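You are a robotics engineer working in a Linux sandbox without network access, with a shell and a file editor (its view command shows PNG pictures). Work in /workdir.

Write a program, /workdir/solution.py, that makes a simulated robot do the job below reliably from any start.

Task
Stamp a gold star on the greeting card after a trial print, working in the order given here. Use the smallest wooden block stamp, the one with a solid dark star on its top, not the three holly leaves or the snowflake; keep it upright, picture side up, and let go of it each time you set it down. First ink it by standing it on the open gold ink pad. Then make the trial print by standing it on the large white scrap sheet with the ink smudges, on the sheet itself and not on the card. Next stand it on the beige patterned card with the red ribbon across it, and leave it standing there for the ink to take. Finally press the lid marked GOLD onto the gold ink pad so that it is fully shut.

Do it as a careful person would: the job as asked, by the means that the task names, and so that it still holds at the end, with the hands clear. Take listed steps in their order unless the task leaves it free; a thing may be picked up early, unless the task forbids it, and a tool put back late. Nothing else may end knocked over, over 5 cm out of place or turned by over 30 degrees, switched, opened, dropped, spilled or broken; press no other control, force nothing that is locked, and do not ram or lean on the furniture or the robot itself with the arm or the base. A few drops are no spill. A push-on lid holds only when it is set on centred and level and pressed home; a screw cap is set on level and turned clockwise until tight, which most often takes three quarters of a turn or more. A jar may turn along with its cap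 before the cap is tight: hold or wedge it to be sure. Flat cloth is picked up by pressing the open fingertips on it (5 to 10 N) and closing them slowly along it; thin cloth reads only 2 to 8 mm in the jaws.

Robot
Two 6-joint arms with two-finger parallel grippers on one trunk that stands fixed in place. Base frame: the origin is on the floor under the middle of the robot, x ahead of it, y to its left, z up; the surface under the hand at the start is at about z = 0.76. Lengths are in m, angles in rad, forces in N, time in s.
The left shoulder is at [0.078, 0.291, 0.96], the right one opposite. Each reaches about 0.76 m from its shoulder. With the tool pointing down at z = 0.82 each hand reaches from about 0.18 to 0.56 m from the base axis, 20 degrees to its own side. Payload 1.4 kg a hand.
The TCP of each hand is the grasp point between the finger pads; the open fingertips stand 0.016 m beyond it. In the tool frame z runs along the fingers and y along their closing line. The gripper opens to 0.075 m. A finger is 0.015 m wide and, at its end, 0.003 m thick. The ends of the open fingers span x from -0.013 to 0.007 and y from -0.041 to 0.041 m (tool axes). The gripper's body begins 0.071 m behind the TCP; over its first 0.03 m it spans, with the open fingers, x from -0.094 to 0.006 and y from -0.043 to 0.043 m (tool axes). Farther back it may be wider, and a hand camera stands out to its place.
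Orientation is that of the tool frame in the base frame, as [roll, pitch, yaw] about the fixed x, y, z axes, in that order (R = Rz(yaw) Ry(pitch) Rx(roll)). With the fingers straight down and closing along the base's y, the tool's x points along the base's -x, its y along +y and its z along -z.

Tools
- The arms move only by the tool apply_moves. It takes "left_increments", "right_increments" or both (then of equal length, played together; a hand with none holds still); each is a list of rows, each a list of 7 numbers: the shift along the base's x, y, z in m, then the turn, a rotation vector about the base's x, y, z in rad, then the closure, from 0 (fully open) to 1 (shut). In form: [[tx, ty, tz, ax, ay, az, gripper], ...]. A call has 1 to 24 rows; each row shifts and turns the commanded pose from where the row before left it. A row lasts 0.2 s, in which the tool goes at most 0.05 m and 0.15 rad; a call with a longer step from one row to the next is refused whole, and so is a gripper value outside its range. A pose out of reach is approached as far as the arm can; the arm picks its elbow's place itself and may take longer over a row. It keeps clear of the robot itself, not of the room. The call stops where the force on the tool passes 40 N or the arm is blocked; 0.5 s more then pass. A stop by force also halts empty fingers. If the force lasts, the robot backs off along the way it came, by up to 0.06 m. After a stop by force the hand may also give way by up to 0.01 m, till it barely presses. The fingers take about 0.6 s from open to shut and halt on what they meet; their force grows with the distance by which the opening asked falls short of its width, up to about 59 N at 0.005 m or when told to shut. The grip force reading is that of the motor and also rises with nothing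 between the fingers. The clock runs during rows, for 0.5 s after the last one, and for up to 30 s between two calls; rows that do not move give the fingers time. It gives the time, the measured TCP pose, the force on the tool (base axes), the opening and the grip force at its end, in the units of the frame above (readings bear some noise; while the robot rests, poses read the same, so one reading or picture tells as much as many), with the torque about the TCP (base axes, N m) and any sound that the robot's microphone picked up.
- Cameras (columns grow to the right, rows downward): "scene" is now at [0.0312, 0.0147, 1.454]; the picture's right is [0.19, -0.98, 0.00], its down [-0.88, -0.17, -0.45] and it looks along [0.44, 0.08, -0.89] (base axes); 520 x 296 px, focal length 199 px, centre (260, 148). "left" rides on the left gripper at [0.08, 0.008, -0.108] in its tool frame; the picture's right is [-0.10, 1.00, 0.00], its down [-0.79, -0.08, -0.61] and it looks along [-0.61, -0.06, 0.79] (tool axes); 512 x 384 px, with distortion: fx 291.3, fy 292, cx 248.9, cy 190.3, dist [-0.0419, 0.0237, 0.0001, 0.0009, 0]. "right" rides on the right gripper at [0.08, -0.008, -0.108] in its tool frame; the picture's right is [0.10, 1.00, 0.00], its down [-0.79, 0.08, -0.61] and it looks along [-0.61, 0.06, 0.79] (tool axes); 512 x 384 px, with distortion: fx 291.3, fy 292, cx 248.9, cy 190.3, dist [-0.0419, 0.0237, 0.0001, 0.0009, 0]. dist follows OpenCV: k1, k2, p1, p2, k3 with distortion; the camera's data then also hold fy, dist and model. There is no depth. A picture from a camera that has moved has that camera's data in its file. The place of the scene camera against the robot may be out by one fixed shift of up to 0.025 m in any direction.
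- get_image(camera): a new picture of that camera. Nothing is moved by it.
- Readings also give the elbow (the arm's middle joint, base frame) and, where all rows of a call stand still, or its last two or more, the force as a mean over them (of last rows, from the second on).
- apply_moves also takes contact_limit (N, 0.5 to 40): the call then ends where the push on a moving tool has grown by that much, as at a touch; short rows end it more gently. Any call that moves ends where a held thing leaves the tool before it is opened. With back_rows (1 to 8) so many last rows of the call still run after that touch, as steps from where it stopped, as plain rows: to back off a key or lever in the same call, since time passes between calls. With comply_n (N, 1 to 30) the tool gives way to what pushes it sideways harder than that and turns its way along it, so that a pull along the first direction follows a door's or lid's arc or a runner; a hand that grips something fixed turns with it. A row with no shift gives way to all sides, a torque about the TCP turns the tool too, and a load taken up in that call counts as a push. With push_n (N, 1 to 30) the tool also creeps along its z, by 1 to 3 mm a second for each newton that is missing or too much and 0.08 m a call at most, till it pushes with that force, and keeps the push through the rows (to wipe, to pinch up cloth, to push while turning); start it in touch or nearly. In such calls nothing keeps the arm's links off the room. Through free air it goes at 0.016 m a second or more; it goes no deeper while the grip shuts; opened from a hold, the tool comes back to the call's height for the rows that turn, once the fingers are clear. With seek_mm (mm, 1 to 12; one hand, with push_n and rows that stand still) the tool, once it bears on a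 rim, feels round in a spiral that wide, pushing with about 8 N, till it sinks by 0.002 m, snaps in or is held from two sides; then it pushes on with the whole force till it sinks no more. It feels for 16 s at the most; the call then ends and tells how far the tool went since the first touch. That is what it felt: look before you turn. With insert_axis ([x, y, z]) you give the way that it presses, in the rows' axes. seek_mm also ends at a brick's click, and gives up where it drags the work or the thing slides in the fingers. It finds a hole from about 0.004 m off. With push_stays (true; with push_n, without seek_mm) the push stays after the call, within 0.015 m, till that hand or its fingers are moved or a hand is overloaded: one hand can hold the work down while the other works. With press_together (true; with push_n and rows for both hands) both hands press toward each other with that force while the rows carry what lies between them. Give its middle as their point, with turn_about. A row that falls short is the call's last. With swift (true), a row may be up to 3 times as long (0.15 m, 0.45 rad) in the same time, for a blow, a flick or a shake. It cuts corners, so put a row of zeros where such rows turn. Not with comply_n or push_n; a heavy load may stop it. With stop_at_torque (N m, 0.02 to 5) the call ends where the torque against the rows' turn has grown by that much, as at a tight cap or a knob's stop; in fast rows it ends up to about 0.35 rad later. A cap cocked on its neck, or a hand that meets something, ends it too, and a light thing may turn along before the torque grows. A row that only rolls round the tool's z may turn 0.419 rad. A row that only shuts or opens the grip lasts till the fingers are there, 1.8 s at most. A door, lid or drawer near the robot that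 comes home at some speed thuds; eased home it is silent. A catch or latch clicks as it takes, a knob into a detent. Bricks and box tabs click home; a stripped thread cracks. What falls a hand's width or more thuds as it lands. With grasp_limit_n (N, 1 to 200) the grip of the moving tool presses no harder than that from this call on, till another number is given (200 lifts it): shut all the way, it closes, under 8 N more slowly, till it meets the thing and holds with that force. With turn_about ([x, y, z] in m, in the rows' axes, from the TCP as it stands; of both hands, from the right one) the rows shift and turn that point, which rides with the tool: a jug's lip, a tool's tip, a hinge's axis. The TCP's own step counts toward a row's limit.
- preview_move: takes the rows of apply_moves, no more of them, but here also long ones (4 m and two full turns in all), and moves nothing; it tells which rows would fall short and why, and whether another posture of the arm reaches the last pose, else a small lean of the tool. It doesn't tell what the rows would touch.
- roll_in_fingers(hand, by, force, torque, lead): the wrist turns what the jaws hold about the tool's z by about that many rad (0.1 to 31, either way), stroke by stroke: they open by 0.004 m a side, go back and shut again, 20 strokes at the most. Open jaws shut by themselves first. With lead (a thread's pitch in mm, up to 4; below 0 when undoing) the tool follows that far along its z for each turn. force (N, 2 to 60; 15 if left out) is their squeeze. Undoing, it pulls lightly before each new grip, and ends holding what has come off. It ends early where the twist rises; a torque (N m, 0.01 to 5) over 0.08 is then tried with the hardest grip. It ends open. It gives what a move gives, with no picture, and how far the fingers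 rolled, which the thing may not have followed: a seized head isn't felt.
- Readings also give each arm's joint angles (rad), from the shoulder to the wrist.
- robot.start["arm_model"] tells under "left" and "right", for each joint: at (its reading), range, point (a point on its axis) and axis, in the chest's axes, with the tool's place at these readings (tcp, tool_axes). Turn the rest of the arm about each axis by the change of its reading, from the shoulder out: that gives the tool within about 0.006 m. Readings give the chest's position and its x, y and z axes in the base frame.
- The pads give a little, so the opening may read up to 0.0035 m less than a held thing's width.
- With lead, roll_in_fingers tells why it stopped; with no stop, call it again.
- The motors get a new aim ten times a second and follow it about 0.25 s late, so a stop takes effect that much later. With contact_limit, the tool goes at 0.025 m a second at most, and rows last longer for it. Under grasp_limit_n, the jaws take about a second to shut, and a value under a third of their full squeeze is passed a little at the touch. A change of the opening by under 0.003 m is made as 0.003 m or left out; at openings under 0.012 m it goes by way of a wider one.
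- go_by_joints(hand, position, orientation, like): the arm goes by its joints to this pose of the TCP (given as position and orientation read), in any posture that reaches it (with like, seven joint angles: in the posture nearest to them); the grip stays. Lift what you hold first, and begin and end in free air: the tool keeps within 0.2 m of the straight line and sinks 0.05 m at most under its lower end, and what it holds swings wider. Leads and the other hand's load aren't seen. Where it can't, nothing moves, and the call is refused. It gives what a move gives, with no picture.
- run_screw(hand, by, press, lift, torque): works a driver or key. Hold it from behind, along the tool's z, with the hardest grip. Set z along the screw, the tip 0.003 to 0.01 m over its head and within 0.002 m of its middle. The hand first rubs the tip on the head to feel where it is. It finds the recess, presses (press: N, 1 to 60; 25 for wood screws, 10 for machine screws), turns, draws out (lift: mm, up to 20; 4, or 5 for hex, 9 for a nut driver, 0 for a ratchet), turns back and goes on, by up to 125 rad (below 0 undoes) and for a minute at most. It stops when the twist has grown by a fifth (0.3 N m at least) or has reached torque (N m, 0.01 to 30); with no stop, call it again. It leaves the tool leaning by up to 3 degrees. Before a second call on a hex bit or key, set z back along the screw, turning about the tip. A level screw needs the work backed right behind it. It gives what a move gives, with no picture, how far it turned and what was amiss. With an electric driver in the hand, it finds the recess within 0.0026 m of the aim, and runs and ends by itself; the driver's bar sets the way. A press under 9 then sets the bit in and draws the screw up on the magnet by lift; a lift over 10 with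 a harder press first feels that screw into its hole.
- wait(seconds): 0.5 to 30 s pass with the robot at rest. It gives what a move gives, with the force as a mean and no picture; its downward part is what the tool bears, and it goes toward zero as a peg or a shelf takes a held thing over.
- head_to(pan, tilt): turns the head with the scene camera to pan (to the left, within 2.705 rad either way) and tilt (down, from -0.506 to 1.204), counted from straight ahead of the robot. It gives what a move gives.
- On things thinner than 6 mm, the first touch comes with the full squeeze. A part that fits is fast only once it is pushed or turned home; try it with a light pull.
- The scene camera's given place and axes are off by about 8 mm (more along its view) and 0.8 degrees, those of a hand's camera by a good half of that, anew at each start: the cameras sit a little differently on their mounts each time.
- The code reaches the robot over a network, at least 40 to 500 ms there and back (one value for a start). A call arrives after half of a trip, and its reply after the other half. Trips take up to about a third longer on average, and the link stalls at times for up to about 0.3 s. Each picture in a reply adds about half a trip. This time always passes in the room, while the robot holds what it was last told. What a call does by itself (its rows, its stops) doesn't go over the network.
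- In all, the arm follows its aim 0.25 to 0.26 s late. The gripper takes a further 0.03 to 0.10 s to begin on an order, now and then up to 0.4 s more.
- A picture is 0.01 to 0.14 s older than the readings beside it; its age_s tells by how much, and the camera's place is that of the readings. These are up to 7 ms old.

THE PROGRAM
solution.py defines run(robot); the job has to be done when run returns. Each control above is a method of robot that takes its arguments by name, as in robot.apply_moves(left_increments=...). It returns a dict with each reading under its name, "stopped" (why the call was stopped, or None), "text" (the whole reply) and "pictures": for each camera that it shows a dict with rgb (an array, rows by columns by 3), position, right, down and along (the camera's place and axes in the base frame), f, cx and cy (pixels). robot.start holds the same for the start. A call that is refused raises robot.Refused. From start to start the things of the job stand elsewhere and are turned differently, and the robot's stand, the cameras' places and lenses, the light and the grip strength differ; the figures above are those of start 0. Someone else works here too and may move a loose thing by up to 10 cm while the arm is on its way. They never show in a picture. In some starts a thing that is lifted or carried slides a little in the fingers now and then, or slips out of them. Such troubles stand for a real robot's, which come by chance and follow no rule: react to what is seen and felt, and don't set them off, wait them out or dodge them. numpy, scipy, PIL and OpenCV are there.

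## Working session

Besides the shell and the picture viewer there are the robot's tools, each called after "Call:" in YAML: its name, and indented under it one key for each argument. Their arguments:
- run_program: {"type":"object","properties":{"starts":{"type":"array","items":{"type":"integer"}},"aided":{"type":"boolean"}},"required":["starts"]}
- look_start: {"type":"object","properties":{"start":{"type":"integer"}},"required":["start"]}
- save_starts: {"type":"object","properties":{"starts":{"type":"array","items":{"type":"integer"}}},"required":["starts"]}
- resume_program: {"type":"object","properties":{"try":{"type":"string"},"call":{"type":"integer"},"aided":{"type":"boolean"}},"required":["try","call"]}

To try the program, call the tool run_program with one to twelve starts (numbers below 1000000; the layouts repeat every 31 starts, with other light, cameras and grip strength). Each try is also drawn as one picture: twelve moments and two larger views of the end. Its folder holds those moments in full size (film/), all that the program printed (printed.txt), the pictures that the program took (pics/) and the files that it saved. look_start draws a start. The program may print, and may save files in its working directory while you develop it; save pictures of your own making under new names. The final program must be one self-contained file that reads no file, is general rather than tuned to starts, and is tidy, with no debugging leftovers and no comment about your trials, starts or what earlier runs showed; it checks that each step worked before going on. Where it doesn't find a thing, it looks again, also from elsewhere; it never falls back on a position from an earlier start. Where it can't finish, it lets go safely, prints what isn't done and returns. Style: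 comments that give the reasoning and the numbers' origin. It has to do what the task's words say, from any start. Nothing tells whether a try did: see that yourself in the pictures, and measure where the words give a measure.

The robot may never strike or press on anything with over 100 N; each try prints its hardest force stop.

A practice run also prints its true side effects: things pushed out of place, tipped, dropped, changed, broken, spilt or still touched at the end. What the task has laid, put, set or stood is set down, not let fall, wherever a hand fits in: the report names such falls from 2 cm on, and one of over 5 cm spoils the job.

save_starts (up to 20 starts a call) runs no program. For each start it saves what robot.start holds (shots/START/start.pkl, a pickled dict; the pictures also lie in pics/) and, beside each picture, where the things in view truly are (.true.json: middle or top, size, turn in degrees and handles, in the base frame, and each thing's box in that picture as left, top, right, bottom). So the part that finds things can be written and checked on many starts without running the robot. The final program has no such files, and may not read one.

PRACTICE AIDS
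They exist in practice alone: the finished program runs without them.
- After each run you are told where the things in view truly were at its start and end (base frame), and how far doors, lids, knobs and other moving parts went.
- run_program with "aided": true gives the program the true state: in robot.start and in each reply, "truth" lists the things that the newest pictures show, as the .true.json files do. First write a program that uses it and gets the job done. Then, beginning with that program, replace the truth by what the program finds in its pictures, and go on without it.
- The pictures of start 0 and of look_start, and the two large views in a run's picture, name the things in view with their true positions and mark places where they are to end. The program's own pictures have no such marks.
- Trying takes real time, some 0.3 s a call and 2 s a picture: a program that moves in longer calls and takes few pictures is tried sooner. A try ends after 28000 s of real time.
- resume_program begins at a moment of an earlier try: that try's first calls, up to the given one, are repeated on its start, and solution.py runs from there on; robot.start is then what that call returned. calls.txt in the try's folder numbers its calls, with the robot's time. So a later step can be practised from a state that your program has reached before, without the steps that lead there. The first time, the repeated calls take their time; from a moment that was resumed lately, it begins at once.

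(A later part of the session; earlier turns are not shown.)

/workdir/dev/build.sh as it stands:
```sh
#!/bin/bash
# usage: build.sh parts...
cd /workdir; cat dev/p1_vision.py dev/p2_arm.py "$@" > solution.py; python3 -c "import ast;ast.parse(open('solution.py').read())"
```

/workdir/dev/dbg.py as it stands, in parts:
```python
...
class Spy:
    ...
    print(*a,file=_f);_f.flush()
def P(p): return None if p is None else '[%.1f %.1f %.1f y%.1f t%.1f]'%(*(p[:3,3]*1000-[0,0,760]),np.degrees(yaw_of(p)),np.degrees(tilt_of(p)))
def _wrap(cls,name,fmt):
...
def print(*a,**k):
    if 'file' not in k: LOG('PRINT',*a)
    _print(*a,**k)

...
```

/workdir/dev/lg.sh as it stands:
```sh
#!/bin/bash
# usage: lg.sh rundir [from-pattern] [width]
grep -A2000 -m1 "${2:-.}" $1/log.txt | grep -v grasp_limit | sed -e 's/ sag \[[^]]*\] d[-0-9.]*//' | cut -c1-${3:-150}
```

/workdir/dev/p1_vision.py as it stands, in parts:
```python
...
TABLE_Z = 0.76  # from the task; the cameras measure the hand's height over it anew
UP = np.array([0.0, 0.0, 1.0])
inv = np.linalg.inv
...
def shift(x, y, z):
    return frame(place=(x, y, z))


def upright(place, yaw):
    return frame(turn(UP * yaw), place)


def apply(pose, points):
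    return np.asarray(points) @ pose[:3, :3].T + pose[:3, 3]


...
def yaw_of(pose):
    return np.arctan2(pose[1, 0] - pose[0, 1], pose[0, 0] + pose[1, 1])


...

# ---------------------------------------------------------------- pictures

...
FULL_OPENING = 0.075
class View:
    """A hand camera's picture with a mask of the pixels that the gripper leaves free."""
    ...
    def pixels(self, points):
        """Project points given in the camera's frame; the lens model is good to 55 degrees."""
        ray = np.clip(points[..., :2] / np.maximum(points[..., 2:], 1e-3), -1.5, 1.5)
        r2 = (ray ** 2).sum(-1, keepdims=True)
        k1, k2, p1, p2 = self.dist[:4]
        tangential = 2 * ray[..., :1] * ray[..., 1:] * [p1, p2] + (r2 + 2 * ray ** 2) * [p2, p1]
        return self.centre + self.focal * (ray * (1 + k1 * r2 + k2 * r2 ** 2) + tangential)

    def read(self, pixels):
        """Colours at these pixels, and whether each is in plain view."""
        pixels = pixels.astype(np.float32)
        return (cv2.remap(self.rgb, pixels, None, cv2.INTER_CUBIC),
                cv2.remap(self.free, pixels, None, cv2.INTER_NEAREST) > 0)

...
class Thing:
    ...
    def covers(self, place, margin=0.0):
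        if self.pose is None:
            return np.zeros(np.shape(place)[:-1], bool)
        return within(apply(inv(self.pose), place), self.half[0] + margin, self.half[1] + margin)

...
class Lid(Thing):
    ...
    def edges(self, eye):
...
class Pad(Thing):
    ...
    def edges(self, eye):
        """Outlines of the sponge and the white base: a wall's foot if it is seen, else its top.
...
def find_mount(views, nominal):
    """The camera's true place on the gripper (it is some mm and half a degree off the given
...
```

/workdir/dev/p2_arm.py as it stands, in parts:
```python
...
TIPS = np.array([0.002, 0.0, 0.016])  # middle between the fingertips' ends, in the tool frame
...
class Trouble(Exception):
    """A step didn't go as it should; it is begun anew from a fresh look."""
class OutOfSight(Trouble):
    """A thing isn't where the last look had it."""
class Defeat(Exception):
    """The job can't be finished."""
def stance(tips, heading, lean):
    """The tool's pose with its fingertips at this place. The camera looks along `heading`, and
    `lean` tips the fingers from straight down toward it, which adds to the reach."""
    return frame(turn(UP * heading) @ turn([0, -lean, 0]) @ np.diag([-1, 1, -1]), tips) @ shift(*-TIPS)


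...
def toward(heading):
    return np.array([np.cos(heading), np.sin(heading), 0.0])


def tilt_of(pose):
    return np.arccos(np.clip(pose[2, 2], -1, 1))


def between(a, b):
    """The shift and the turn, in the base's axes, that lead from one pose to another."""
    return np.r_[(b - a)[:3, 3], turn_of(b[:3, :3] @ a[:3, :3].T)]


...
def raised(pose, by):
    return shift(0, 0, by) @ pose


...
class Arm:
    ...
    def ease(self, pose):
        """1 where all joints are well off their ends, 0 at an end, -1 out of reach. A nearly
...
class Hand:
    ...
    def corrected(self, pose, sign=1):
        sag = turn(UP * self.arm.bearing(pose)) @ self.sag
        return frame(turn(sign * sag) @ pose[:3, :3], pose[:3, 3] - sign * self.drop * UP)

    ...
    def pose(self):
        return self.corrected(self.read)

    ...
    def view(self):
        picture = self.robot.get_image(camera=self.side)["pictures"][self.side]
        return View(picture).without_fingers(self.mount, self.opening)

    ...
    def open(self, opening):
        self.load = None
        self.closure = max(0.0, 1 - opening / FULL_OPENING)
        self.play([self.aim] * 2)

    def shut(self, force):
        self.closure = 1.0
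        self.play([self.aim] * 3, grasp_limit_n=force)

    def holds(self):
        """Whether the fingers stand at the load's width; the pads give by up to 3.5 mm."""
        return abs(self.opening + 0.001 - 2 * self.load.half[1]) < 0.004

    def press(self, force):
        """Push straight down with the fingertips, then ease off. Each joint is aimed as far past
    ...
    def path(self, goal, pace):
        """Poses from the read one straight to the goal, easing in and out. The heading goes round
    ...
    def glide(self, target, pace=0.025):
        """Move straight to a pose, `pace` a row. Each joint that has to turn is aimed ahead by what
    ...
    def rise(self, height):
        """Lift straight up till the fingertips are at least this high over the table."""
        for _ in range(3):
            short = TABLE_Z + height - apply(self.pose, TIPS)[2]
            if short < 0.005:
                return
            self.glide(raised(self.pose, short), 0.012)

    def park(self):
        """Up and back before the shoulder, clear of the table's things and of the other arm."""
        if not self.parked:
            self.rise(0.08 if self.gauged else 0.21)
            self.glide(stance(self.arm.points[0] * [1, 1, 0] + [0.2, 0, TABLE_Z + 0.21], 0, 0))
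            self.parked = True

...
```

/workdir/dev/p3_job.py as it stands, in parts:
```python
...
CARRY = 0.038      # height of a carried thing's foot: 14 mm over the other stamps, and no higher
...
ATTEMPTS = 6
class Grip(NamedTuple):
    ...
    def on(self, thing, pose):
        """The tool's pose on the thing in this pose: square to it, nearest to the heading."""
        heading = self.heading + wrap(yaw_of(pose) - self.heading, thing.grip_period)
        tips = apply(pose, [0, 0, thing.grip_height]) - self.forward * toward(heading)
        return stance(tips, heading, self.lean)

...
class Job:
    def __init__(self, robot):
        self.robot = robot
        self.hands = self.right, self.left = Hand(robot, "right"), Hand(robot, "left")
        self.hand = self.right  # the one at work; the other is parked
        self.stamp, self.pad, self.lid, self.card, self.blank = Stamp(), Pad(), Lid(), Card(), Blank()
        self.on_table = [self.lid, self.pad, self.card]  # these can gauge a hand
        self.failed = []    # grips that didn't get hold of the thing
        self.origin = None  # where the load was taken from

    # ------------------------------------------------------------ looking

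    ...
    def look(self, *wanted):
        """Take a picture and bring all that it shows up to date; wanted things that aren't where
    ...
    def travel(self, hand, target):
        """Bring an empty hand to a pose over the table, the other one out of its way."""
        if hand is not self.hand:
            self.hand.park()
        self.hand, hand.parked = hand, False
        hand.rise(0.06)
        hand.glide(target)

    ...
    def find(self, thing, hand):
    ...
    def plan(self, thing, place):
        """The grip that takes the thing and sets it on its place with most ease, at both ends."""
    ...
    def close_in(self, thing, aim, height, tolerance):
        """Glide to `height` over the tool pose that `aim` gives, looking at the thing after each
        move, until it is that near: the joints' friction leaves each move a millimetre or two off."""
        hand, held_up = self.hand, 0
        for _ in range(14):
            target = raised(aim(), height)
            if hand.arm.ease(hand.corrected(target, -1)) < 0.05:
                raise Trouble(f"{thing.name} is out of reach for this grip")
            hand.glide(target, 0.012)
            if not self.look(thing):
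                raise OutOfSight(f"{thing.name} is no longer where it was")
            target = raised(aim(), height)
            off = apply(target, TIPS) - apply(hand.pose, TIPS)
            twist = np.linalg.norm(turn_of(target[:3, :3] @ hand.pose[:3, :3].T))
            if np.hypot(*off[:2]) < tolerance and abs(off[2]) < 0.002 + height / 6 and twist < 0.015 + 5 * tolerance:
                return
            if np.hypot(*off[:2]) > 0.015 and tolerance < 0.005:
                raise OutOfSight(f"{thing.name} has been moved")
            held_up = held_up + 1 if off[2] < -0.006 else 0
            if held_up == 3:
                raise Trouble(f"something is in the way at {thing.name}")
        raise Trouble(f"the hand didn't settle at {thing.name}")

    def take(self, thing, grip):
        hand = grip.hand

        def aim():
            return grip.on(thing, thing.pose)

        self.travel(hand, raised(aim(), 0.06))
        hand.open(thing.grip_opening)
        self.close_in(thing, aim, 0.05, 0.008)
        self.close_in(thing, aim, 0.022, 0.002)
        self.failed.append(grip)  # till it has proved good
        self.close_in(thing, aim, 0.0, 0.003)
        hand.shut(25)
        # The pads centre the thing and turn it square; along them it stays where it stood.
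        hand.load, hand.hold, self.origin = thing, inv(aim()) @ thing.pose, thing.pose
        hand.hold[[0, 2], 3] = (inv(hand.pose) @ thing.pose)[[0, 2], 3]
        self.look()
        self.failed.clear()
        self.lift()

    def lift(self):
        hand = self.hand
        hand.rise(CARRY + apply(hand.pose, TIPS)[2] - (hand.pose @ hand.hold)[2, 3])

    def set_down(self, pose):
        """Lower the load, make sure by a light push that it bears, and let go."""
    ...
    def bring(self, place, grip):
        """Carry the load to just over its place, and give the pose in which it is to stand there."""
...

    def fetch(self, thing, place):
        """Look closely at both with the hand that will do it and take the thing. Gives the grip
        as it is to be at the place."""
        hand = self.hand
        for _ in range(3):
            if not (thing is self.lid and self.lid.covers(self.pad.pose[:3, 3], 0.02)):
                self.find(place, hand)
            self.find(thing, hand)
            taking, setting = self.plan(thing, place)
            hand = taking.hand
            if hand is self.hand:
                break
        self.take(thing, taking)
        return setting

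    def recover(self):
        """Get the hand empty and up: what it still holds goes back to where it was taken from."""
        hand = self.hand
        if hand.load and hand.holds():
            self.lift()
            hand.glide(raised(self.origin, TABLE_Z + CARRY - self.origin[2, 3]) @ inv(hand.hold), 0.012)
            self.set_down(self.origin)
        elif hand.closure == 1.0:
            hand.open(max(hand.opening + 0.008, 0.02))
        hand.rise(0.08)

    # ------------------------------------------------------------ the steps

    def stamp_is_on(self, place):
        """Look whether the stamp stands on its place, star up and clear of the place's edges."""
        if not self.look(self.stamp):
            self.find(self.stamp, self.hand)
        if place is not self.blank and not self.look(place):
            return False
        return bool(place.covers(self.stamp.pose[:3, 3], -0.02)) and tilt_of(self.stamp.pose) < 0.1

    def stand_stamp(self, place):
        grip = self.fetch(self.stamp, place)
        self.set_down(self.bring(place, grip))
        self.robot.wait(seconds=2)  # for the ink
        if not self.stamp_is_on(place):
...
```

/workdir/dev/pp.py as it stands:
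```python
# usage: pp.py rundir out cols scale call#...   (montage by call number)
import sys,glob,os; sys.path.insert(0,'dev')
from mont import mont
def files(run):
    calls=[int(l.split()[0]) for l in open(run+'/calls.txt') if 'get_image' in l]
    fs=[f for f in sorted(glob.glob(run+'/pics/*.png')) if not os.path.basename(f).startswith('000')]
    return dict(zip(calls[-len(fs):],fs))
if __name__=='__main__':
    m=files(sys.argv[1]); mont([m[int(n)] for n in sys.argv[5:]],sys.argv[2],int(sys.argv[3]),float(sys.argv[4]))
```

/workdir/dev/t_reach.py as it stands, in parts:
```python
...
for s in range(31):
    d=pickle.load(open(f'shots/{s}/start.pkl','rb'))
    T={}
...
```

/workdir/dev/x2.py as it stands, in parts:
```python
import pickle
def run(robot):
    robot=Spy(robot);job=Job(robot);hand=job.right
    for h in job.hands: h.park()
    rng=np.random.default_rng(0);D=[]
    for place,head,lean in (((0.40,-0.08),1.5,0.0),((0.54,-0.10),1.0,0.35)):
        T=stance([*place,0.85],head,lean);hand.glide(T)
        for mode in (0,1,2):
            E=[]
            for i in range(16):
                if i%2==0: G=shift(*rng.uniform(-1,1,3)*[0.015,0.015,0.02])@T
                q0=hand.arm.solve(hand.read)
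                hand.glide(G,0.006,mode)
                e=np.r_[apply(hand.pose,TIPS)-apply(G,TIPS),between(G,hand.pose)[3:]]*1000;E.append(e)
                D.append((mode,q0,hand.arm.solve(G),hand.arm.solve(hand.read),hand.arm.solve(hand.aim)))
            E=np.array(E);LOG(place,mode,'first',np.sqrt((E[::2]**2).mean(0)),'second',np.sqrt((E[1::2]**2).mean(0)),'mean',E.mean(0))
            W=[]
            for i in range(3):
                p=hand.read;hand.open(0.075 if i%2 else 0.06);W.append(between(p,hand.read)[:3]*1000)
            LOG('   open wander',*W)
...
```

View /tmp/m1.png

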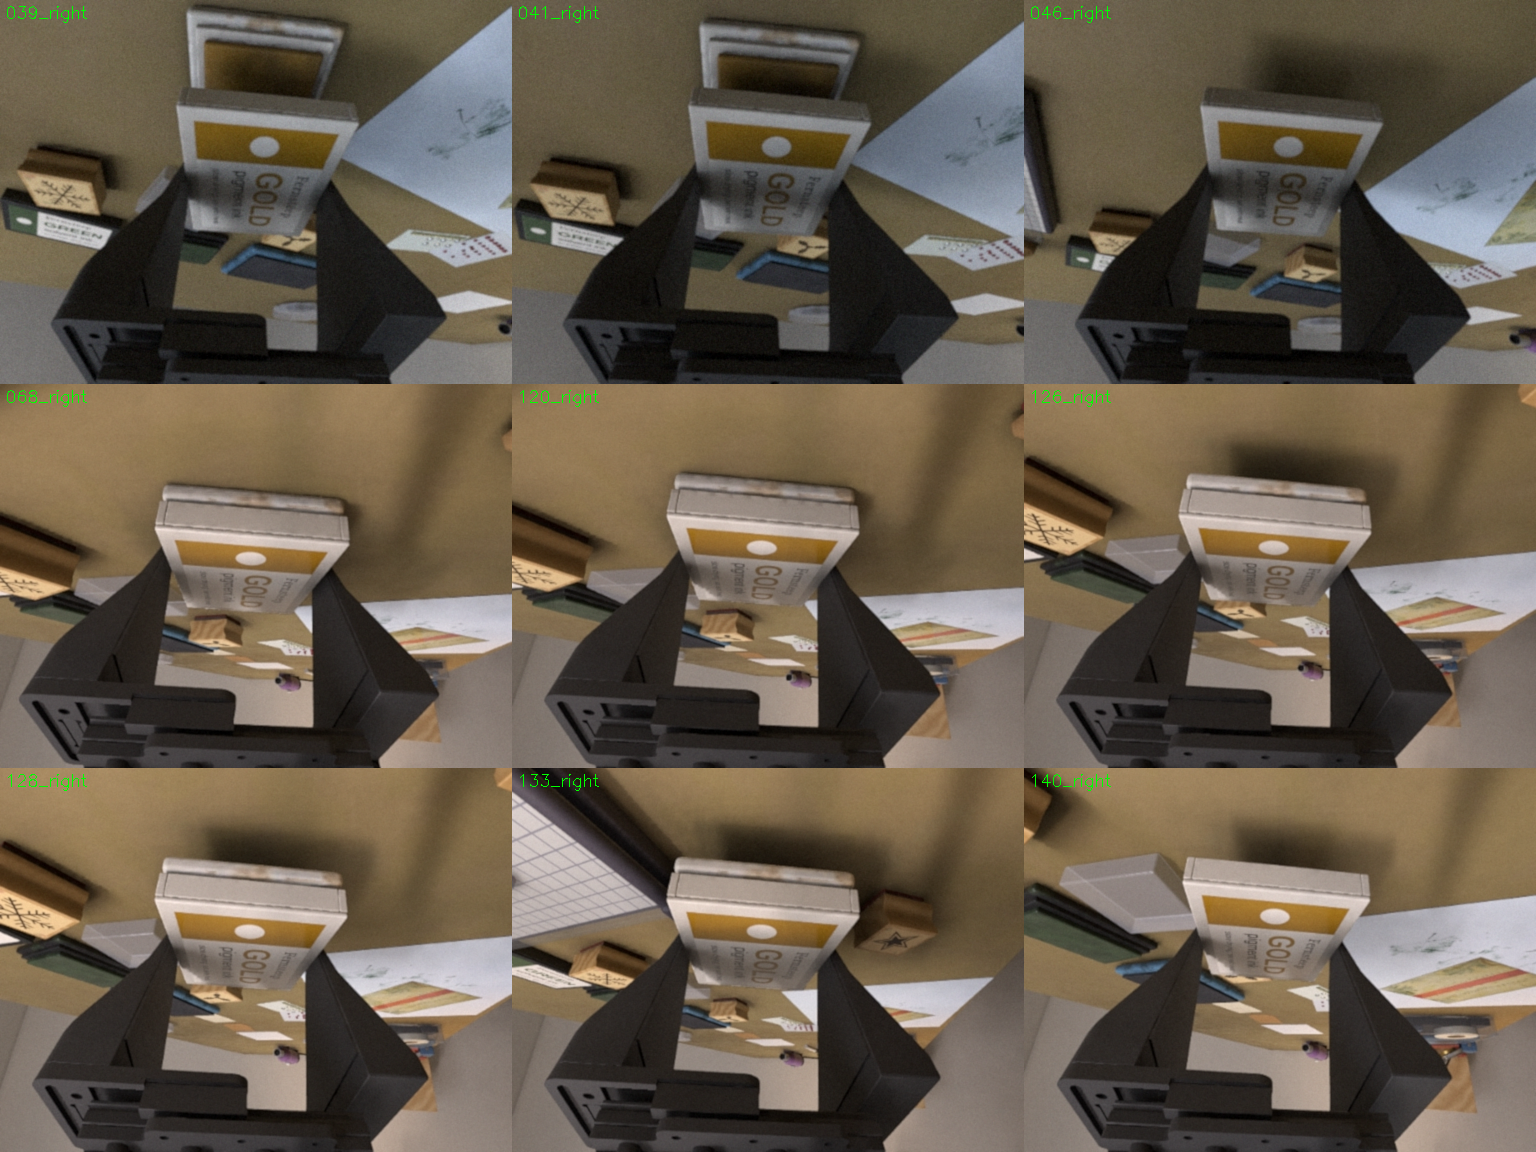

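```bash
cd /workdir && python3 - <<'E'
import re
s=open('dev/p3_job.py').read()
s=s.replace('''        tips = apply(pose, [0, 0, thing.grip_height]) - self.forward * toward(heading)
''','''        # A fingertip's end is 11 mm wide, so leaning takes one corner lower.
        height = thing.grip_height + 0.0055 * abs(np.sin(self.lean))
        tips = apply(pose, [0, 0, height]) - self.forward * toward(heading)
''')
s=s.replace('''        self.origin = None  # where the load was taken from
''','''        self.origin = None  # where the load was taken from
        self.lid_grip, self.presses = None, 0  # how the lid was laid on, and tries to shut it since
''')
a=s.index('        hand, held_up = self.hand, 0'); b=s.index('    def take(')
s=s[:a]+'''        hand, held_up = self.hand, 0
        for slack in np.linspace(1, 2.2, 11):
            target = raised(aim(), height)
            if hand.arm.ease(hand.corrected(target, -1)) < 0.05:
                raise Trouble(f"{thing.name} is out of reach for this grip")
            hand.glide(target, 0.012)
            if not self.look(thing):
                raise OutOfSight(f"{thing.name} is no longer where it was")
            target = raised(aim(), height)
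            off = apply(target, TIPS) - apply(hand.pose, TIPS)
            twist = np.linalg.norm(between(hand.pose, target)[3:])
            if max(np.hypot(*off[:2]) / tolerance, abs(off[2]) / (0.002 + height / 6),
                   twist / (0.015 + 5 * tolerance)) < slack:
                return
            if np.hypot(*off[:2]) > 0.015 and tolerance < 0.005:
                raise OutOfSight(f"{thing.name} has been moved")
            held_up = held_up + 1 if off[2] < -0.006 else 0
            if held_up == 3:
                raise Trouble(f"something is in the way at {thing.name}")
        raise Trouble(f"the hand didn't settle at {thing.name}")

'''+s[b:]
a=s.index('    def fetch('); 
s=s[:a]+'''    def fetch(self, thing, place):
        """Look closely at both with the hand that will do it and take the thing. Gives the grip
        as it is to be at the place."""
        hand = self.hand
        for _ in range(3):
            if not (place is self.pad and self.lid_is_raised()):
                self.find(place, hand)
            self.find(thing, hand)
            taking, setting = self.plan(thing, place)
            hand = taking.hand
            if hand is self.hand:
                break
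        self.take(thing, taking)
        return setting

    def recover(self):
        """Get the hand empty and up: what it still holds goes back to where it was taken from."""
        hand = self.hand
        if hand.load and hand.holds():
            self.lift()
            hand.glide(raised(self.origin, TABLE_Z + CARRY - self.origin[2, 3]) @ inv(hand.hold), 0.012)
            self.set_down(self.origin)
        elif hand.closure == 1.0:
            hand.open(max(hand.opening + 0.008, 0.02))
        hand.rise(0.08)

    # ------------------------------------------------------------ the stamp

    def stamp_is_on(self, place):
        """Look whether the stamp stands on its place, star up and clear of the place's edges."""
        if not self.look(self.stamp):
            self.find(self.stamp, self.hand)
        if place is not self.blank and not self.look(place):
            self.find(place, self.hand)
        return bool(place.covers(self.stamp.pose[:3, 3], -0.02)) and tilt_of(self.stamp.pose) < 0.1

    def stand_stamp(self, place):
        grip = self.fetch(self.stamp, place)
        self.set_down(self.bring(place, grip))
        self.robot.wait(seconds=2)  # for the ink
        if not self.stamp_is_on(place):
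            raise Trouble(f"the stamp doesn't stand on {place.name}")

    def keep_stamp_on_card(self):
        self.find(self.card, self.hand)
        if not self.stamp_is_on(self.card):
            self.stand_stamp(self.card)

    # ------------------------------------------------------------ the lid

    def lid_is_raised(self):
        """Whether it was last seen off the table, which means on the pad or partly so."""
        return self.lid not in self.on_table and self.lid.pose[2, 3] > TABLE_Z + 0.005

    def under_lid(self):
        """The pad's pose as the lid on it gives it; unpressed, the lid's rim lies 9 to 10 mm high."""
        return upright(self.lid.pose[:3, 3] - 0.0095 * UP, yaw_of(self.lid.pose))

    def lay_lid(self):
        """Lay the lid on the pad's lip. The last stretch is blind, as the lid hides the pad."""
        self.lid_grip = None
        grip = self.fetch(self.lid, self.pad)
        hand = self.hand
        self.on_table = [self.pad, self.card]
        seat = self.bring(self.pad, grip)
        for height in (self.lid.hover, 0.012, 0.009, 0.005):  # the lip stands 5 mm over the seat
            hand.glide(raised(seat, height) @ inv(hand.hold), 0.004)
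        self.lid.pose = hand.pose @ hand.hold
        hand.open(FULL_OPENING)
        self.lid_grip, self.presses = grip, 0

    def ease_lid_in(self):
        """The lid has under 1 mm of play on the lip, less than the arm can aim. But lid and base
        are equally wide, so a pinch round both squares them. A lid that is still off lengthwise
        then hangs down at the end that juts out; slid uphill, it meets the lip and falls in."""
        hand, lid, grip = self.hand, self.lid, self.lid_grip
        # Crosswise, too, the base juts out under the high side, so the fingers keep to that side.
        aside = toward(grip.heading + np.pi / 2)
        aside = shift(*aside * np.clip(-0.04 * lid.pose[:3, 2] @ aside, -0.0012, 0.0012))
        self.close_in(lid, lambda: aside @ grip.on(lid, self.under_lid()), 0.0, 0.003)
        hand.shut(10)
        hand.open(FULL_OPENING)
        self.close_in(lid, lambda: grip.on(lid, raised(self.under_lid(), 0.0105)), 0.0, 0.003)
        ahead = toward(grip.heading)
        uphill = -np.sign(lid.pose[:3, 2] @ ahead) * ahead
        hand.shut(10)
        hand.glide(shift(*(0.005 * uphill - 0.002 * UP)) @ hand.pose, 0.002)
        hand.open(FULL_OPENING)
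        hand.rise(0.06)

    def press_lid(self):
        """Press its middle with the shut fingertips, as upright as the reach allows."""
        hand, lid = self.hand, self.lid
        if not self.look(lid):
            raise OutOfSight(f"{lid.name} is no longer where it was")
        bearing = hand.arm.bearing(lid.pose)

        def aim():
            return stance(apply(lid.pose, [0, 0, lid.height]), bearing, lean)

        for lean in np.arange(0, 0.7, 0.05):
            if min(hand.arm.ease(hand.corrected(raised(aim(), up), -1)) for up in (0.0, 0.04)) > 0.45:
                break
        hand.shut(25)
        self.close_in(lid, aim, 0.04, 0.008)
        self.close_in(lid, aim, 0.012, 0.003)
        hand.glide(aim(), 0.004)
        for force in (16, 26):  # push fits take 6 to 30 N
            if not hand.heard_snap:
                hand.press(force)
        hand.rise(0.07)

    def lid_lies_square(self):
        """Whether it lies within reach of easing: on the lip it tilts by up to 3 degrees, with a
        wall on the sponge by 4 to 7, with one on the table by 9 or more."""
        if not self.look(self.lid):
            self.find(self.lid, self.hand)
        return self.lid_is_raised() and tilt_of(self.lid.pose) < 0.13

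    def shut_pad(self):
        if any(hand.heard_snap for hand in self.hands):
            return
        if self.lid_grip and self.lid_lies_square() and self.presses < 2:
            self.approach(self.lid, self.lid_grip)
        else:
            self.lay_lid()
            if not self.lid_lies_square():
                raise Trouble(f"{self.lid.name} doesn't lie on the pad")
        self.presses += 1
        self.pad.pose = self.under_lid()
        self.ease_lid_in()
        self.press_lid()
        if not self.hand.heard_snap:
            raise Trouble(f"{self.lid.name} didn't snap home")

    # ------------------------------------------------------------ the whole

    def prepare(self):
        for hand in self.hands:
            first = View(self.robot.start["pictures"][hand.side])
            hand.park()
            mount = find_mount([first, hand.view()], hand.mount)
            hand.mount = hand.mount if mount is None else mount

    def withdraw(self):
        for hand in self.hands:
            hand.park()
            hand.open(FULL_OPENING)

    def attempt(self, step, *arguments):
        for _ in range(ATTEMPTS):
            try:
                self.recover()
                return step(*arguments)
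            except Trouble as trouble:
                print(f"Beginning again: {trouble}.")
        raise Defeat("it went wrong too often")


def run(robot):
    job = Job(robot)
    steps = [("ready the hands", job.prepare),
             ("ink the stamp", job.stand_stamp, job.pad),
             ("make the trial print", job.stand_stamp, job.blank),
             ("stamp the card", job.stand_stamp, job.card),
             ("shut the ink pad", job.shut_pad),
             ("see that the stamp is still on the card", job.keep_stamp_on_card)]
    try:
        while steps:
            job.attempt(*steps[0][1:])
            steps.pop(0)
        print("Done: the stamp stands on the card and the ink pad is shut.")
    except Defeat as defeat:
        print(f"Giving up, as {defeat}. Not done: {', '.join(step[0] for step in steps)}.")
    try:
        job.attempt(job.withdraw)
    except Defeat:
        print("The hands could not be withdrawn.")
'''
s=s.replace('''    def take(self, thing, grip):
        hand = grip.hand

        def aim():
            return grip.on(thing, thing.pose)

        self.travel(hand, raised(aim(), 0.06))
        hand.open(thing.grip_opening)
        self.close_in(thing, aim, 0.05, 0.008)
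        self.close_in(thing, aim, 0.022, 0.002)
        self.failed.append(grip)  # till it has proved good
''','''    def approach(self, thing, grip):
        """Bring the open fingers to just over the thing."""
        self.travel(grip.hand, raised(grip.on(thing, thing.pose), 0.06))
        grip.hand.open(thing.grip_opening)
        for height, tolerance in ((0.05, 0.008), (0.022, 0.002)):
            self.close_in(thing, lambda: grip.on(thing, thing.pose), height, tolerance)

    def take(self, thing, grip):
        hand = grip.hand

        def aim():
            return grip.on(thing, thing.pose)

        self.approach(thing, grip)
        self.failed.append(grip)  # till it has proved good
''')
open('dev/p3_job.py','w').write(s)

d=open('dev/dbg.py').read()
d+='''
import pickle
_sf=open('states.pkl','wb')
_look0=Job.look
def _look1(j,*w):
    h=j.hand;T=dict(stamp=j.stamp,pad=j.pad,lid=j.lid,card=j.card,blank=j.blank);N={id(v):k for k,v in T.items()}
    st=dict(n=j.robot.n+1,side=h.side,read=h.read,sag=h.sag,drop=h.drop,mount=h.mount,gauged=h.gauged,opening=h.opening,load=N.get(id(h.load)),hold=None if h.hold is None else h.hold.copy(),
        poses={k:v.pose for k,v in T.items()},on_table=[N[id(t)] for t in j.on_table],wanted=[N[id(t)] for t in w])
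    st['ok']=None
    try:
        st['ok']=_look0(j,*w);return st['ok']
    finally:
        st['after']={k:v.pose for k,v in T.items()};st['truth']=dict(j.robot.truth);st['hold2']=h.hold;pickle.dump(st,_sf);_sf.flush()
Job.look=_look1
_run=run
def run(robot):
    pickle.dump({k:v for k,v in robot.start.items()},open('start.pkl','wb'))
    _run(Spy(robot))
'''
open('dev/dbg.py','w').write(d)
E
cat > dev/rp.py <<'E'
# offline replay of single looks: states(run), rebuild(run,st) -> job,wanted
import sys,json,pickle,types; sys.path.insert(0,'dev')
from pp import files
exec(''.join(open('dev/'+f).read() for f in ('p1_vision.py','p2_arm.py','p3_job.py')))
np.set_printoptions(precision=2,suppress=True,linewidth=170)
def P(p): return None if p is None else '[%.1f %.1f %.1f y%.1f t%.1f]'%(*(p[:3,3]*1000-[0,0,760]),np.degrees(yaw_of(p)),np.degrees(tilt_of(p)))
def states(run):
    out={};f=open(run+'/states.pkl','rb')
    while True:
        try: s=pickle.load(f)
        except EOFError: return out
        out[s['n']]=s
def picture(run,n):
    f=files(run)[n];j=json.load(open(f[:-4]+'.json'));j['rgb']=cv2.imread(f)[...,::-1];return j
def rebuild(run,st):
    r=types.SimpleNamespace(start=pickle.load(open(run+'/start.pkl','rb')))
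    r.get_image=lambda camera:{'pictures':{camera:picture(run,st['n'])}}
    j=Job(r);h=j.hand=getattr(j,st['side'])
    for k in ('read','sag','drop','mount','gauged','opening','hold'): setattr(h,k,st[k])
    h.load=getattr(j,st['load']) if st['load'] else None
    for k,v in st['poses'].items(): getattr(j,k).pose=v
    j.on_table=[getattr(j,k) for k in st['on_table']]
    return j,[getattr(j,k) for k in st['wanted']]
def draw(view,thing,pose,sc=2,im=None,col=(0,255,0)):
    if im is None:
        im=cv2.resize(np.clip(view.rgb*(0.6+0.4*view.free[...,None])*1.3,0,255).astype(np.uint8)[...,::-1],None,fx=sc,fy=sc,interpolation=cv2.INTER_CUBIC)
    for p in view.pixels(apply(pose,thing.edges(inv(pose)[:3,3])[:,:3])): cv2.circle(im,tuple(int(v) for v in (p+0.5)*sc),1,col,-1)
    return im
E
dev/build.sh dev/p3_job.py dev/dbg.py
```

```text
(no output)
```

Call:
run_program:
  starts: [1,2,3,4]
  aided: true

```text
start 1: the program ran to its end; ended at 608 s after 340 calls; force stops 0; side effects: none; picture: runs/018_start1/film.png
truly, at the start (base frame, m): star stamp middle [0.374, -0.236, 0.772], turned -67.0 degrees; gold ink pad middle [0.496, -0.112, 0.768], turned 23.0 degrees; scrap card sheet middle [0.404, 0.096, 0.76], turned 88.0 degrees; acetate card front middle [0.405, 0.131, 0.761], turned 43.0 degrees; gold ink pad lid middle [0.37, -0.12, 0.766], turned 90.0 degrees; red ink pad lid middle [0.335, -0.37, 0.773], turned 92.0 degrees; red ink pad middle [0.335, -0.37, 0.768], turned 92.0 degrees; brown ink pad lid middle [0.35, -0.465, 0.773], turned 178.0 degrees; navy eraser block middle [0.357, 0.32, 0.77], turned 76.0 degrees; brown ink pad middle [0.35, -0.465, 0.768], turned 178.0 degrees; white foam tape roll middle [0.386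, 0.331, 0.782], turned 77.0 degrees; stamping platform lid middle [0.57, -0.34, 0.78], turned to -0.2 degrees (shut 0.0, open 115.0); stamping platform middle [0.57, -0.34, 0.772], turned 90.0 degrees; greeting cling stamp middle [0.575, -0.34, 0.775], turned 90.0 degrees; gold border sticker middle [0.547, 0.134, 0.761], turned 108.0 degrees; grey sanding block middle [0.469, 0.32, 0.78], turned 78.0 degrees
truly, at the end (base frame, m): star stamp middle [0.405, 0.132, 0.773], turned -29.0 degrees; gold ink pad middle [0.495, -0.109, 0.768], turned 22.0 degrees; scrap card sheet middle [0.405, 0.097, 0.76], turned 88.0 degrees; acetate card front middle [0.406, 0.132, 0.761], turned 43.0 degrees; red ink pad lid middle [0.335, -0.37, 0.773], turned 92.0 degrees; navy eraser block middle [0.357, 0.32, 0.77], turned 76.0 degrees; white foam tape roll middle [0.386, 0.331, 0.782], turned 77.0 degrees; red ink pad middle [0.335, -0.37, 0.768], turned 92.0 degrees; clear plastic tray middle [0.43, 0.337, 0.775], turned 76.0 degrees; brown ink pad lid middle [0.35, -0.465, 0.773], turned 178.0 degrees; black foam stamping mat middle [0.445, 0.335, 0.77], turned 77.0 degrees; brown ink pad middle [0.35, -0.465, 0.768], turned 178.0 degrees; grey sanding block middle [0.469, 0.32, 0.78], turned 78.0 degrees; seal press lever middle [0.398, 0.555, 0.83], turned to 24.0 degrees (shut 24.0, open 0.0); embossing machine crank middle [0.525, -0.506, 0.906], turned to 0.0 degrees (shut 0.0, open 360.0); seal press middle [0.402, 0.555, 0.777], turned 90.0 degrees
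truly, parts that move: stamping platform lid turns from 0 (shut) to 115 (open) degrees: -0.2 at the start, -0.2 to -0.2 on the way, -0.2 at the end; embossing machine crank turns from 0 (shut) to 360 (open) degrees: 0 at the start, 0 to 0 on the way, 0 at the end; seal press lever turns from 24 (shut) to 0 (open) degrees: 24 at the start, 24 to 24 on the way, 24 at the end
Beginning again: a free place on the scrap sheet keeps out of sight.
Beginning again: the gold ink pad keeps out of sight.
Beginning again: the gold ink pad keeps out of sight.
Beginning again: the right arm fell short: stopped in row 17 (right hand): the held thing left the tool; the commanded pose is now the measured one.
Giving up, as the gold ink pad was not found. Not done: shut the ink pad, see that the stamp is still on the card.

start 2: the program ran to its end; ended at 277 s after 193 calls; force stops 0; side effects: none; picture: runs/018_start2/film.png
truly, at the start (base frame, m): star stamp middle [0.437, -0.154, 0.772], turned -39.0 degrees; gold ink pad middle [0.552, -0.104, 0.768], turned 63.0 degrees; scrap card sheet middle [0.454, 0.146, 0.76], turned 88.0 degrees; acetate card front middle [0.455, 0.181, 0.761], turned 43.0 degrees; gold ink pad lid middle [0.42, -0.07, 0.766], turned 90.0 degrees; red ink pad lid middle [0.385, -0.32, 0.773], turned 92.0 degrees; red ink pad middle [0.385, -0.32, 0.768], turned 92.0 degrees; navy eraser block middle [0.407, 0.37, 0.77], turned 76.0 degrees; white foam tape roll middle [0.436, 0.381, 0.782], turned 77.0 degrees; brown ink pad lid middle [0.4, -0.415, 0.773], turned 178.0 degrees; brown ink pad middle [0.4, -0.415, 0.768], turned 178.0 degrees; gold border sticker middle [0.597, 0.184, 0.761], turned 108.0 degrees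; grey sanding block middle [0.519, 0.37, 0.78], turned 78.0 degrees; gem sticker sheet middle [0.615, 0.188, 0.76], turned 108.0 degrees; clear plastic tray middle [0.48, 0.387, 0.775], turned 76.0 degrees; black foam stamping mat middle [0.495, 0.385, 0.77], turned 77.0 degrees
truly, at the end (base frame, m): star stamp middle [0.568, -0.095, 0.788], turned -69.0 degrees; gold ink pad middle [0.554, -0.104, 0.768], turned 63.0 degrees; scrap card sheet middle [0.454, 0.146, 0.76], turned 88.0 degrees; acetate card front middle [0.455, 0.181, 0.761], turned 43.0 degrees; red ink pad lid middle [0.385, -0.32, 0.773], turned 92.0 degrees; red ink pad middle [0.385, -0.32, 0.768], turned 92.0 degrees; navy eraser block middle [0.407, 0.37, 0.77], turned 76.0 degrees; white foam tape roll middle [0.436, 0.381, 0.782], turned 77.0 degrees; brown ink pad lid middle [0.4, -0.415, 0.773], turned 178.0 degrees; brown ink pad middle [0.4, -0.415, 0.768], turned 178.0 degrees; clear plastic tray middle [0.48, 0.387, 0.775], turned 76.0 degrees; black foam stamping mat middle [0.495, 0.385, 0.77], turned 77.0 degrees; grey sanding block middle [0.519, 0.37, 0.78], turned 78.0 degrees; gold ink pad lid middle [0.42, -0.07, 0.766], turned 90.0 degrees; embossing machine crank middle [0.575, -0.456, 0.906], turned to 0.0 degrees (shut 0.0, open 360.0); seal press lever middle [0.448, 0.605, 0.83], turned to 24.0 degrees (shut 24.0, open 0.0)
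truly, parts that move: embossing machine crank turns from 0 (shut) to 360 (open) degrees: 0 at the start, 0 to 0 on the way, 0 at the end; seal press lever turns from 24 (shut) to 0 (open) degrees: 24 at the start, 24 to 24 on the way, 24 at the end; stamping platform lid turns from 0 (shut) to 115 (open) degrees: -0.2 at the start, -0.2 to -0.2 on the way, -0.2 at the end
Beginning again: a free place on the scrap sheet keeps out of sight.
Beginning again: the star stamp is no longer where it was.
Beginning again: the star stamp is no longer where it was.
Beginning again: the star stamp is no longer where it was.
Beginning again: the star stamp is no longer where it was.
Beginning again: the star stamp is no longer where it was.
Giving up, as it went wrong too often. Not done: make the trial print, stamp the card, shut the ink pad, see that the stamp is still on the card.

start 3: the program ran to its end; ended at 302 s after 177 calls; force stops 0; side effects: none; picture: runs/018_start3/film.png
truly, at the start (base frame, m): star stamp middle [0.369, -0.163, 0.772], turned 138.0 degrees; gold ink pad middle [0.43, -0.07, 0.768], turned 90.0 degrees; scrap card sheet middle [0.354, 0.146, 0.76], turned 88.0 degrees; acetate card front middle [0.355, 0.181, 0.761], turned 43.0 degrees; gold ink pad lid middle [0.32, -0.07, 0.766], turned 90.0 degrees; red ink pad lid middle [0.285, -0.32, 0.773], turned 92.0 degrees; red ink pad middle [0.285, -0.32, 0.768], turned 92.0 degrees; gold border sticker middle [0.497, 0.184, 0.761], turned 108.0 degrees; square stamp block middle [0.56, -0.065, 0.766], turned 81.0 degrees; snowflake stamp middle [0.565, -0.15, 0.772], turned 102.0 degrees; holly stamp middle [0.54, 0.03, 0.772], turned 90.0 degrees; gem sticker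 sheet middle [0.515, 0.188, 0.76], turned 108.0 degrees; stamping platform lid middle [0.52, -0.29, 0.78], turned to -0.2 degrees (shut 0.0, open 115.0); pearl sticker sheet middle [0.501, 0.257, 0.76], turned 80.0 degrees; greeting cling stamp middle [0.525, -0.29, 0.775], turned 90.0 degrees; stamping platform middle [0.52, -0.29, 0.772], turned 90.0 degrees
truly, at the end (base frame, m): star stamp middle [0.357, 0.181, 0.773], turned 163.0 degrees; gold ink pad middle [0.43, -0.069, 0.768], turned 89.0 degrees; scrap card sheet middle [0.354, 0.146, 0.76], turned 88.0 degrees; acetate card front middle [0.355, 0.181, 0.761], turned 43.0 degrees; red ink pad lid middle [0.285, -0.32, 0.773], turned 92.0 degrees; red ink pad middle [0.285, -0.32, 0.768], turned 92.0 degrees; white foam tape roll middle [0.336, 0.381, 0.782], turned 77.0 degrees; brown ink pad lid middle [0.3, -0.415, 0.773], turned 178.0 degrees; brown ink pad middle [0.3, -0.415, 0.768], turned 178.0 degrees; clear plastic tray middle [0.38, 0.387, 0.775], turned 76.0 degrees; black foam stamping mat middle [0.395, 0.385, 0.77], turned 77.0 degrees; grey sanding block middle [0.419, 0.37, 0.78], turned 78.0 degrees; embossing machine crank middle [0.475, -0.456, 0.906], turned to 0.0 degrees (shut 0.0, open 360.0); stamping platform lid middle [0.52, -0.29, 0.78], turned to -0.2 degrees (shut 0.0, open 115.0); pearl sticker sheet middle [0.501, 0.257, 0.76], turned 80.0 degrees; greeting cling stamp middle [0.525, -0.29, 0.775], turned 90.0 degrees
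truly, parts that move: stamping platform lid turns from 0 (shut) to 115 (open) degrees: -0.2 at the start, -0.2 to -0.2 on the way, -0.2 at the end; embossing machine crank turns from 0 (shut) to 360 (open) degrees: 0 at the start, 0 to 0 on the way, 0 at the end
Done: the stamp stands on the card and the ink pad is shut.

start 4: the program ran to its end; ended at 366 s after 231 calls; force stops 0; side effects: none; picture: runs/018_start4/film.png
truly, at the start (base frame, m): star stamp middle [0.445, -0.174, 0.772], turned 105.0 degrees; gold ink pad middle [0.495, -0.075, 0.768], turned -13.0 degrees; scrap card sheet middle [0.404, 0.146, 0.76], turned 88.0 degrees; acetate card front middle [0.405, 0.182, 0.761], turned 43.0 degrees; gold ink pad lid middle [0.37, -0.07, 0.766], turned 90.0 degrees; red ink pad lid middle [0.335, -0.32, 0.773], turned 92.0 degrees; red ink pad middle [0.335, -0.32, 0.768], turned 92.0 degrees; brown ink pad lid middle [0.35, -0.415, 0.773], turned 178.0 degrees; brown ink pad middle [0.35, -0.415, 0.768], turned 178.0 degrees; navy eraser block middle [0.357, 0.37, 0.77], turned 76.0 degrees; stamping platform lid middle [0.571, -0.29, 0.78], turned to -0.2 degrees (shut 0.0, open 115.0); white foam tape roll middle [0.386, 0.381, 0.782], turned 77.0 degrees; snowflake stamp middle [0.615, -0.15, 0.772], turned 102.0 degrees; greeting cling stamp middle [0.575, -0.29, 0.775], turned 90.0 degrees; stamping platform middle [0.57, -0.29, 0.772], turned 90.0 degrees; gold border sticker middle [0.547, 0.184, 0.761], turned 108.0 degrees
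truly, at the end (base frame, m): star stamp middle [0.41, 0.18, 0.773], turned 157.0 degrees; gold ink pad middle [0.499, -0.078, 0.768], turned -13.0 degrees; scrap card sheet middle [0.403, 0.146, 0.76], turned 88.0 degrees; acetate card front middle [0.405, 0.181, 0.761], turned 43.0 degrees; red ink pad lid middle [0.335, -0.32, 0.773], turned 92.0 degrees; red ink pad middle [0.335, -0.32, 0.768], turned 92.0 degrees; white foam tape roll middle [0.386, 0.381, 0.782], turned 77.0 degrees; brown ink pad lid middle [0.35, -0.415, 0.773], turned 178.0 degrees; brown ink pad middle [0.35, -0.415, 0.768], turned 178.0 degrees; clear plastic tray middle [0.429, 0.388, 0.775], turned 76.0 degrees; black foam stamping mat middle [0.444, 0.385, 0.77], turned 77.0 degrees; grey sanding block middle [0.469, 0.37, 0.78], turned 78.0 degrees; embossing machine crank middle [0.525, -0.456, 0.906], turned to 0.0 degrees (shut 0.0, open 360.0); seal press lever middle [0.398, 0.605, 0.83], turned to 24.0 degrees (shut 24.0, open 0.0); pearl sticker sheet middle [0.55, 0.258, 0.76], turned 80.0 degrees; stamping platform lid middle [0.571, -0.29, 0.78], turned to -0.2 degrees (shut 0.0, open 115.0)
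truly, parts that move: stamping platform lid turns from 0 (shut) to 115 (open) degrees: -0.2 at the start, -0.2 to -0.2 on the way, -0.2 at the end; embossing machine crank turns from 0 (shut) to 360 (open) degrees: 0 at the start, 0 to 0 on the way, 0 at the end; seal press lever turns from 24 (shut) to 0 (open) degrees: 24 at the start, 24 to 24 on the way, 24 at the end
Beginning again: a free place on the scrap sheet keeps out of sight.
Done: the stamp stands on the card and the ink pad is shut.
```

```bash
cd /workdir; dev/lg.sh runs/018_start4 'PLAN.*scrap' 190 | head -36; echo ======; dev/lg.sh runs/018_start2 'PRINT' 190 | head -30
```

```text
PLAN the star stamp -> a free place on the scrap sheet: right lean 0.42 take 389 set 45 fwd 0.000
 #54 r tips [497.2 -68.7  75.6] h29 OK Stamp [500.5 -66.8 17.3 y117.6 t0.2] q[0.96, 0.62] 
  closed in 0.050 off [3.4 1.8 2.9]
 #56 r tips [500.6 -67.   48.2] h28 OK Stamp [498.4 -67.3 16.8 y117.6 t0.2] q[0.98, 0.52] 
 #58 r tips [498.4 -67.1  49.6] h28 OK Stamp [497.9 -68.1 17.3 y117.6 t0.2] q[0.99, 0.52] 
  closed in 0.022 off [-0.5 -0.9  1. ]
 #60 r tips [497.8 -67.3  29.2] h28 OK Stamp [495.1 -69.2 18.4 y117.6 t0.3] q[0.96, 0.52] 
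 #62 r tips [493.6 -69.7  25.2] h28 OK Stamp [495.1 -69.3 19.0 y118.2 t0.3] q[0.92, 0.56] 
 #64 r tips [494.1 -70.3  26.6] h28 OK Stamp [494.4 -70.7 19.9 y118.0 t0.2] q[0.9, 0.54] 
 #66 r tips [493.8 -70.7  29.9] h28 OK Stamp [495.2 -70.1 19.0 y117.7 t0.2] q[0.89, 0.51] 
  closed in 0.000 off [1.4 0.6 0.3]
 #68 r tips [493.3 -70.9  30.3] h28 OK  load [495.1 -69.9 19.0 y118.0 t0.4] hold [ 4.7  0.  27.2] q[0.73]
 #71 r tips [436.1  77.2  50.4] h45 OK Blank [437.1 79.0 0.0 y0.0 t0.0] q[] load [441.7 83.0 37.8 y135.1 t0.6] hold [ 0.9  0.3 32.4] q[0.9, 0.51]
  closed in 0.038 off [-4.2 -3.7  2.2]
 #73 r tips [432.5  71.3  28.5] h45 OK Blank [360.2 84.0 0.0 y0.0 t0.0] q[] load [439.0 78.2 13.1 y135.0 t0.4] hold [-0.4  0.4 34.2] q[0.89, 0.61]
 #76 r tips [434.3  70.1  51.2] h45 OK Blank [360.2 84.0 0.0 y0.0 t0.0] q[] load [436.1 71.8 39.5 y134.9 t1.0] hold [ 4.5 -0.  27.7] q[0.88, 0.51]
 #78 r tips [358.6  80.8  48.9] h45 OK Blank [360.2 84.0 0.0 y0.0 t0.0] q[] load [358.9 80.5 38.7 y135.1 t1.3] hold [ 6.3 -0.3 25.3] q[0.86, 0.62]
  closed in 0.038 off [ 1.2  3.3 -0.7]
 #80 r tips [359.3  85.2  25.9] h45 OK Blank [331.6 62.7 0.0 y0.0 t0.0] q[] load [361.4 87.2 14.2 y135.4 t0.6] hold [ 4.5 -0.  27.8] q[0.88, 0.6]
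 #83 r tips [361.   86.1  50.4] h45 OK Blank [331.6 62.7 0.0 y0.0 t0.0] q[] load [363.2 88.2 38.8 y135.2 t1.2] hold [ 4.4 -0.  27.8] q[0.87, 0.6]
 #85 r tips [329.5  59.6  49.1] h45 OK Blank [331.6 62.7 0.0 y0.0 t0.0] q[] load [331.6 61.6 37.4 y135.0 t0.2] hold [ 4.4 -0.  27.8] q[0.82, 0.62]
  closed in 0.038 off [-0.1  1.2  0.6]
 #87 r tips [328.9  60.7  26.5] h45 OK Blank [441.6 58.7 0.0 y0.0 t0.0] q[] load [331.0 62.6 14.8 y135.1 t0.2] hold [ 4.4 -0.  27.8] q[0.81, 0.53]
 #90 r tips [328.9  59.5  48.9] h45 OK Blank [441.6 58.7 0.0 y0.0 t0.0] q[] load [330.9 61.3 37.1 y135.2 t0.5] hold [ 4.4 -0.  27.8] q[0.84, 0.62]
PRINT Beginning again: a free place on the scrap sheet keeps out of sight.
DONE set_down
DONE recover
 #98 r tips [442.4  59.1 114.7] h43 OK Blank [441.6 58.7 0.0 y0.0 t0.0] q[] 
 #100 r tips [490.8 -68.8 116. ] h28 OK Stamp [494.6 -69.5 15.3 y118.8 t0.0] q[0.99, 0.63] 
PLAN the star stamp -> a free place on the scrap sheet: right lean 0.42 take 389 set 43 fwd 0.000
 #104 r tips [494.9 -68.4  74.3] h29 OK Stamp [495.9 -68.5 16.4 y117.7 t0.2] q[0.96, 0.62] 
  closed in 0.050 off [ 1.1 -0.1  3.4]
 #106 r tips [495.7 -68.4  49.7] h28 OK Stamp [494.0 -69.2 16.5 y117.7 t0.2] q[0.98, 0.51] 
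  closed in 0.022 off [-1.8 -0.8  0. ]
 #108 r tips [493.7 -68.6  27.3] h28 OK Stamp [495.8 -68.1 17.0 y117.6 t0.3] q[0.97, 0.56] 
  closed in 0.000 off [2.1 0.6 1. ]
======
PRINT Beginning again: a free place on the scrap sheet keeps out of sight.
DONE set_down
DONE recover
 #123 r tips [439.9  55.  116. ] h43 OK Blank [439.5 55.0 0.0 y0.0 t0.0] q[] 
 #125 r tips [554.1 -95.2 112.7] h22 OK Stamp [569.0 -87.7 15.0 y-66.9 t0.0] q[0.99, 0.64] 
PLAN the star stamp -> a free place on the scrap sheet: right lean 0.52 take 23 set 43 fwd 0.000
 #129 r tips [569.  -88.1  76.9] h23 OK Stamp [570.7 -86.9 16.6 y-66.9 t0.1] q[0.97, 0.6] 
  closed in 0.050 off [1.6 1.2 1.4]
 #131 r tips [570.5 -86.5  48.5] h23 OK Stamp [567.6 -87.8 16.6 y-66.8 t0.0] q[0.98, 0.49] 
 #133 r tips [567.  -88.5  47. ] h23 OK Stamp [566.8 -87.7 16.8 y-66.0 t0.0] q[0.89, 0.46] 
  closed in 0.022 off [-0.1  0.8  3.5]
 #135 r tips [567.9 -87.   32.3] h24 OK Stamp [561.6 -90.2 18.9 y-66.7 t0.2] q[0.91, 0.59] 
 #137 r tips [558.3 -92.4  23. ] h23 MISS Stamp [561.6 -90.2 18.9 y-66.7 t0.2] q[0.0] 
PRINT Beginning again: the star stamp is no longer where it was.
DONE recover
 #140 r tips [441.   55.5 116.2] h43 OK Blank [439.5 55.0 0.0 y0.0 t0.0] q[] 
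 #142 r tips [544.9 -97.7 113.7] h23 OK Stamp [569.9 -86.6 15.1 y-66.9 t0.0] q[0.99, 0.63] 
PLAN the star stamp -> a free place on the scrap sheet: right lean 0.52 take 23 set 43 fwd 0.000
 #146 r tips [571.4 -86.5  81.3] h23 OK Stamp [576.0 -86.0 18.3 y-66.9 t0.1] q[0.97, 0.55] 
  closed in 0.050 off [ 4.6  0.5 -1.3]
 #148 r tips [576.2 -85.3  46.8] h23 OK Stamp [566.8 -90.3 17.5 y-66.6 t0.2] q[0.93, 0.5] 
 #150 r tips [562.5 -91.6  44.1] h24 MISS Stamp [566.8 -90.3 17.5 y-66.6 t0.2] q[0.71] 
PRINT Beginning again: the star stamp is no longer where it was.
DONE recover
 #153 r tips [441.2  55.9 117.6] h43 OK Blank [439.5 55.0 0.0 y0.0 t0.0] q[] 
 #155 r tips [549.5 -98.2 112.7] h23 OK Stamp [569.6 -87.0 15.4 y-66.8 t0.0] q[0.99, 0.63] 
PLAN the star stamp -> a free place on the scrap sheet: right lean 0.52 take 23 set 43 fwd 0.000
 #159 r tips [570.1 -87.6  80.8] h23 OK Stamp [572.0 -85.0 16.9 y-66.7 t0.1] q[0.97, 0.58] 
  closed in 0.050 off [ 1.9  2.6 -2.1]
 #161 r tips [572.9 -85.6  46.9] h23 OK Stamp [565.6 -87.8 17.2 y-66.3 t0.1] q[0.97, 0.52] 
```

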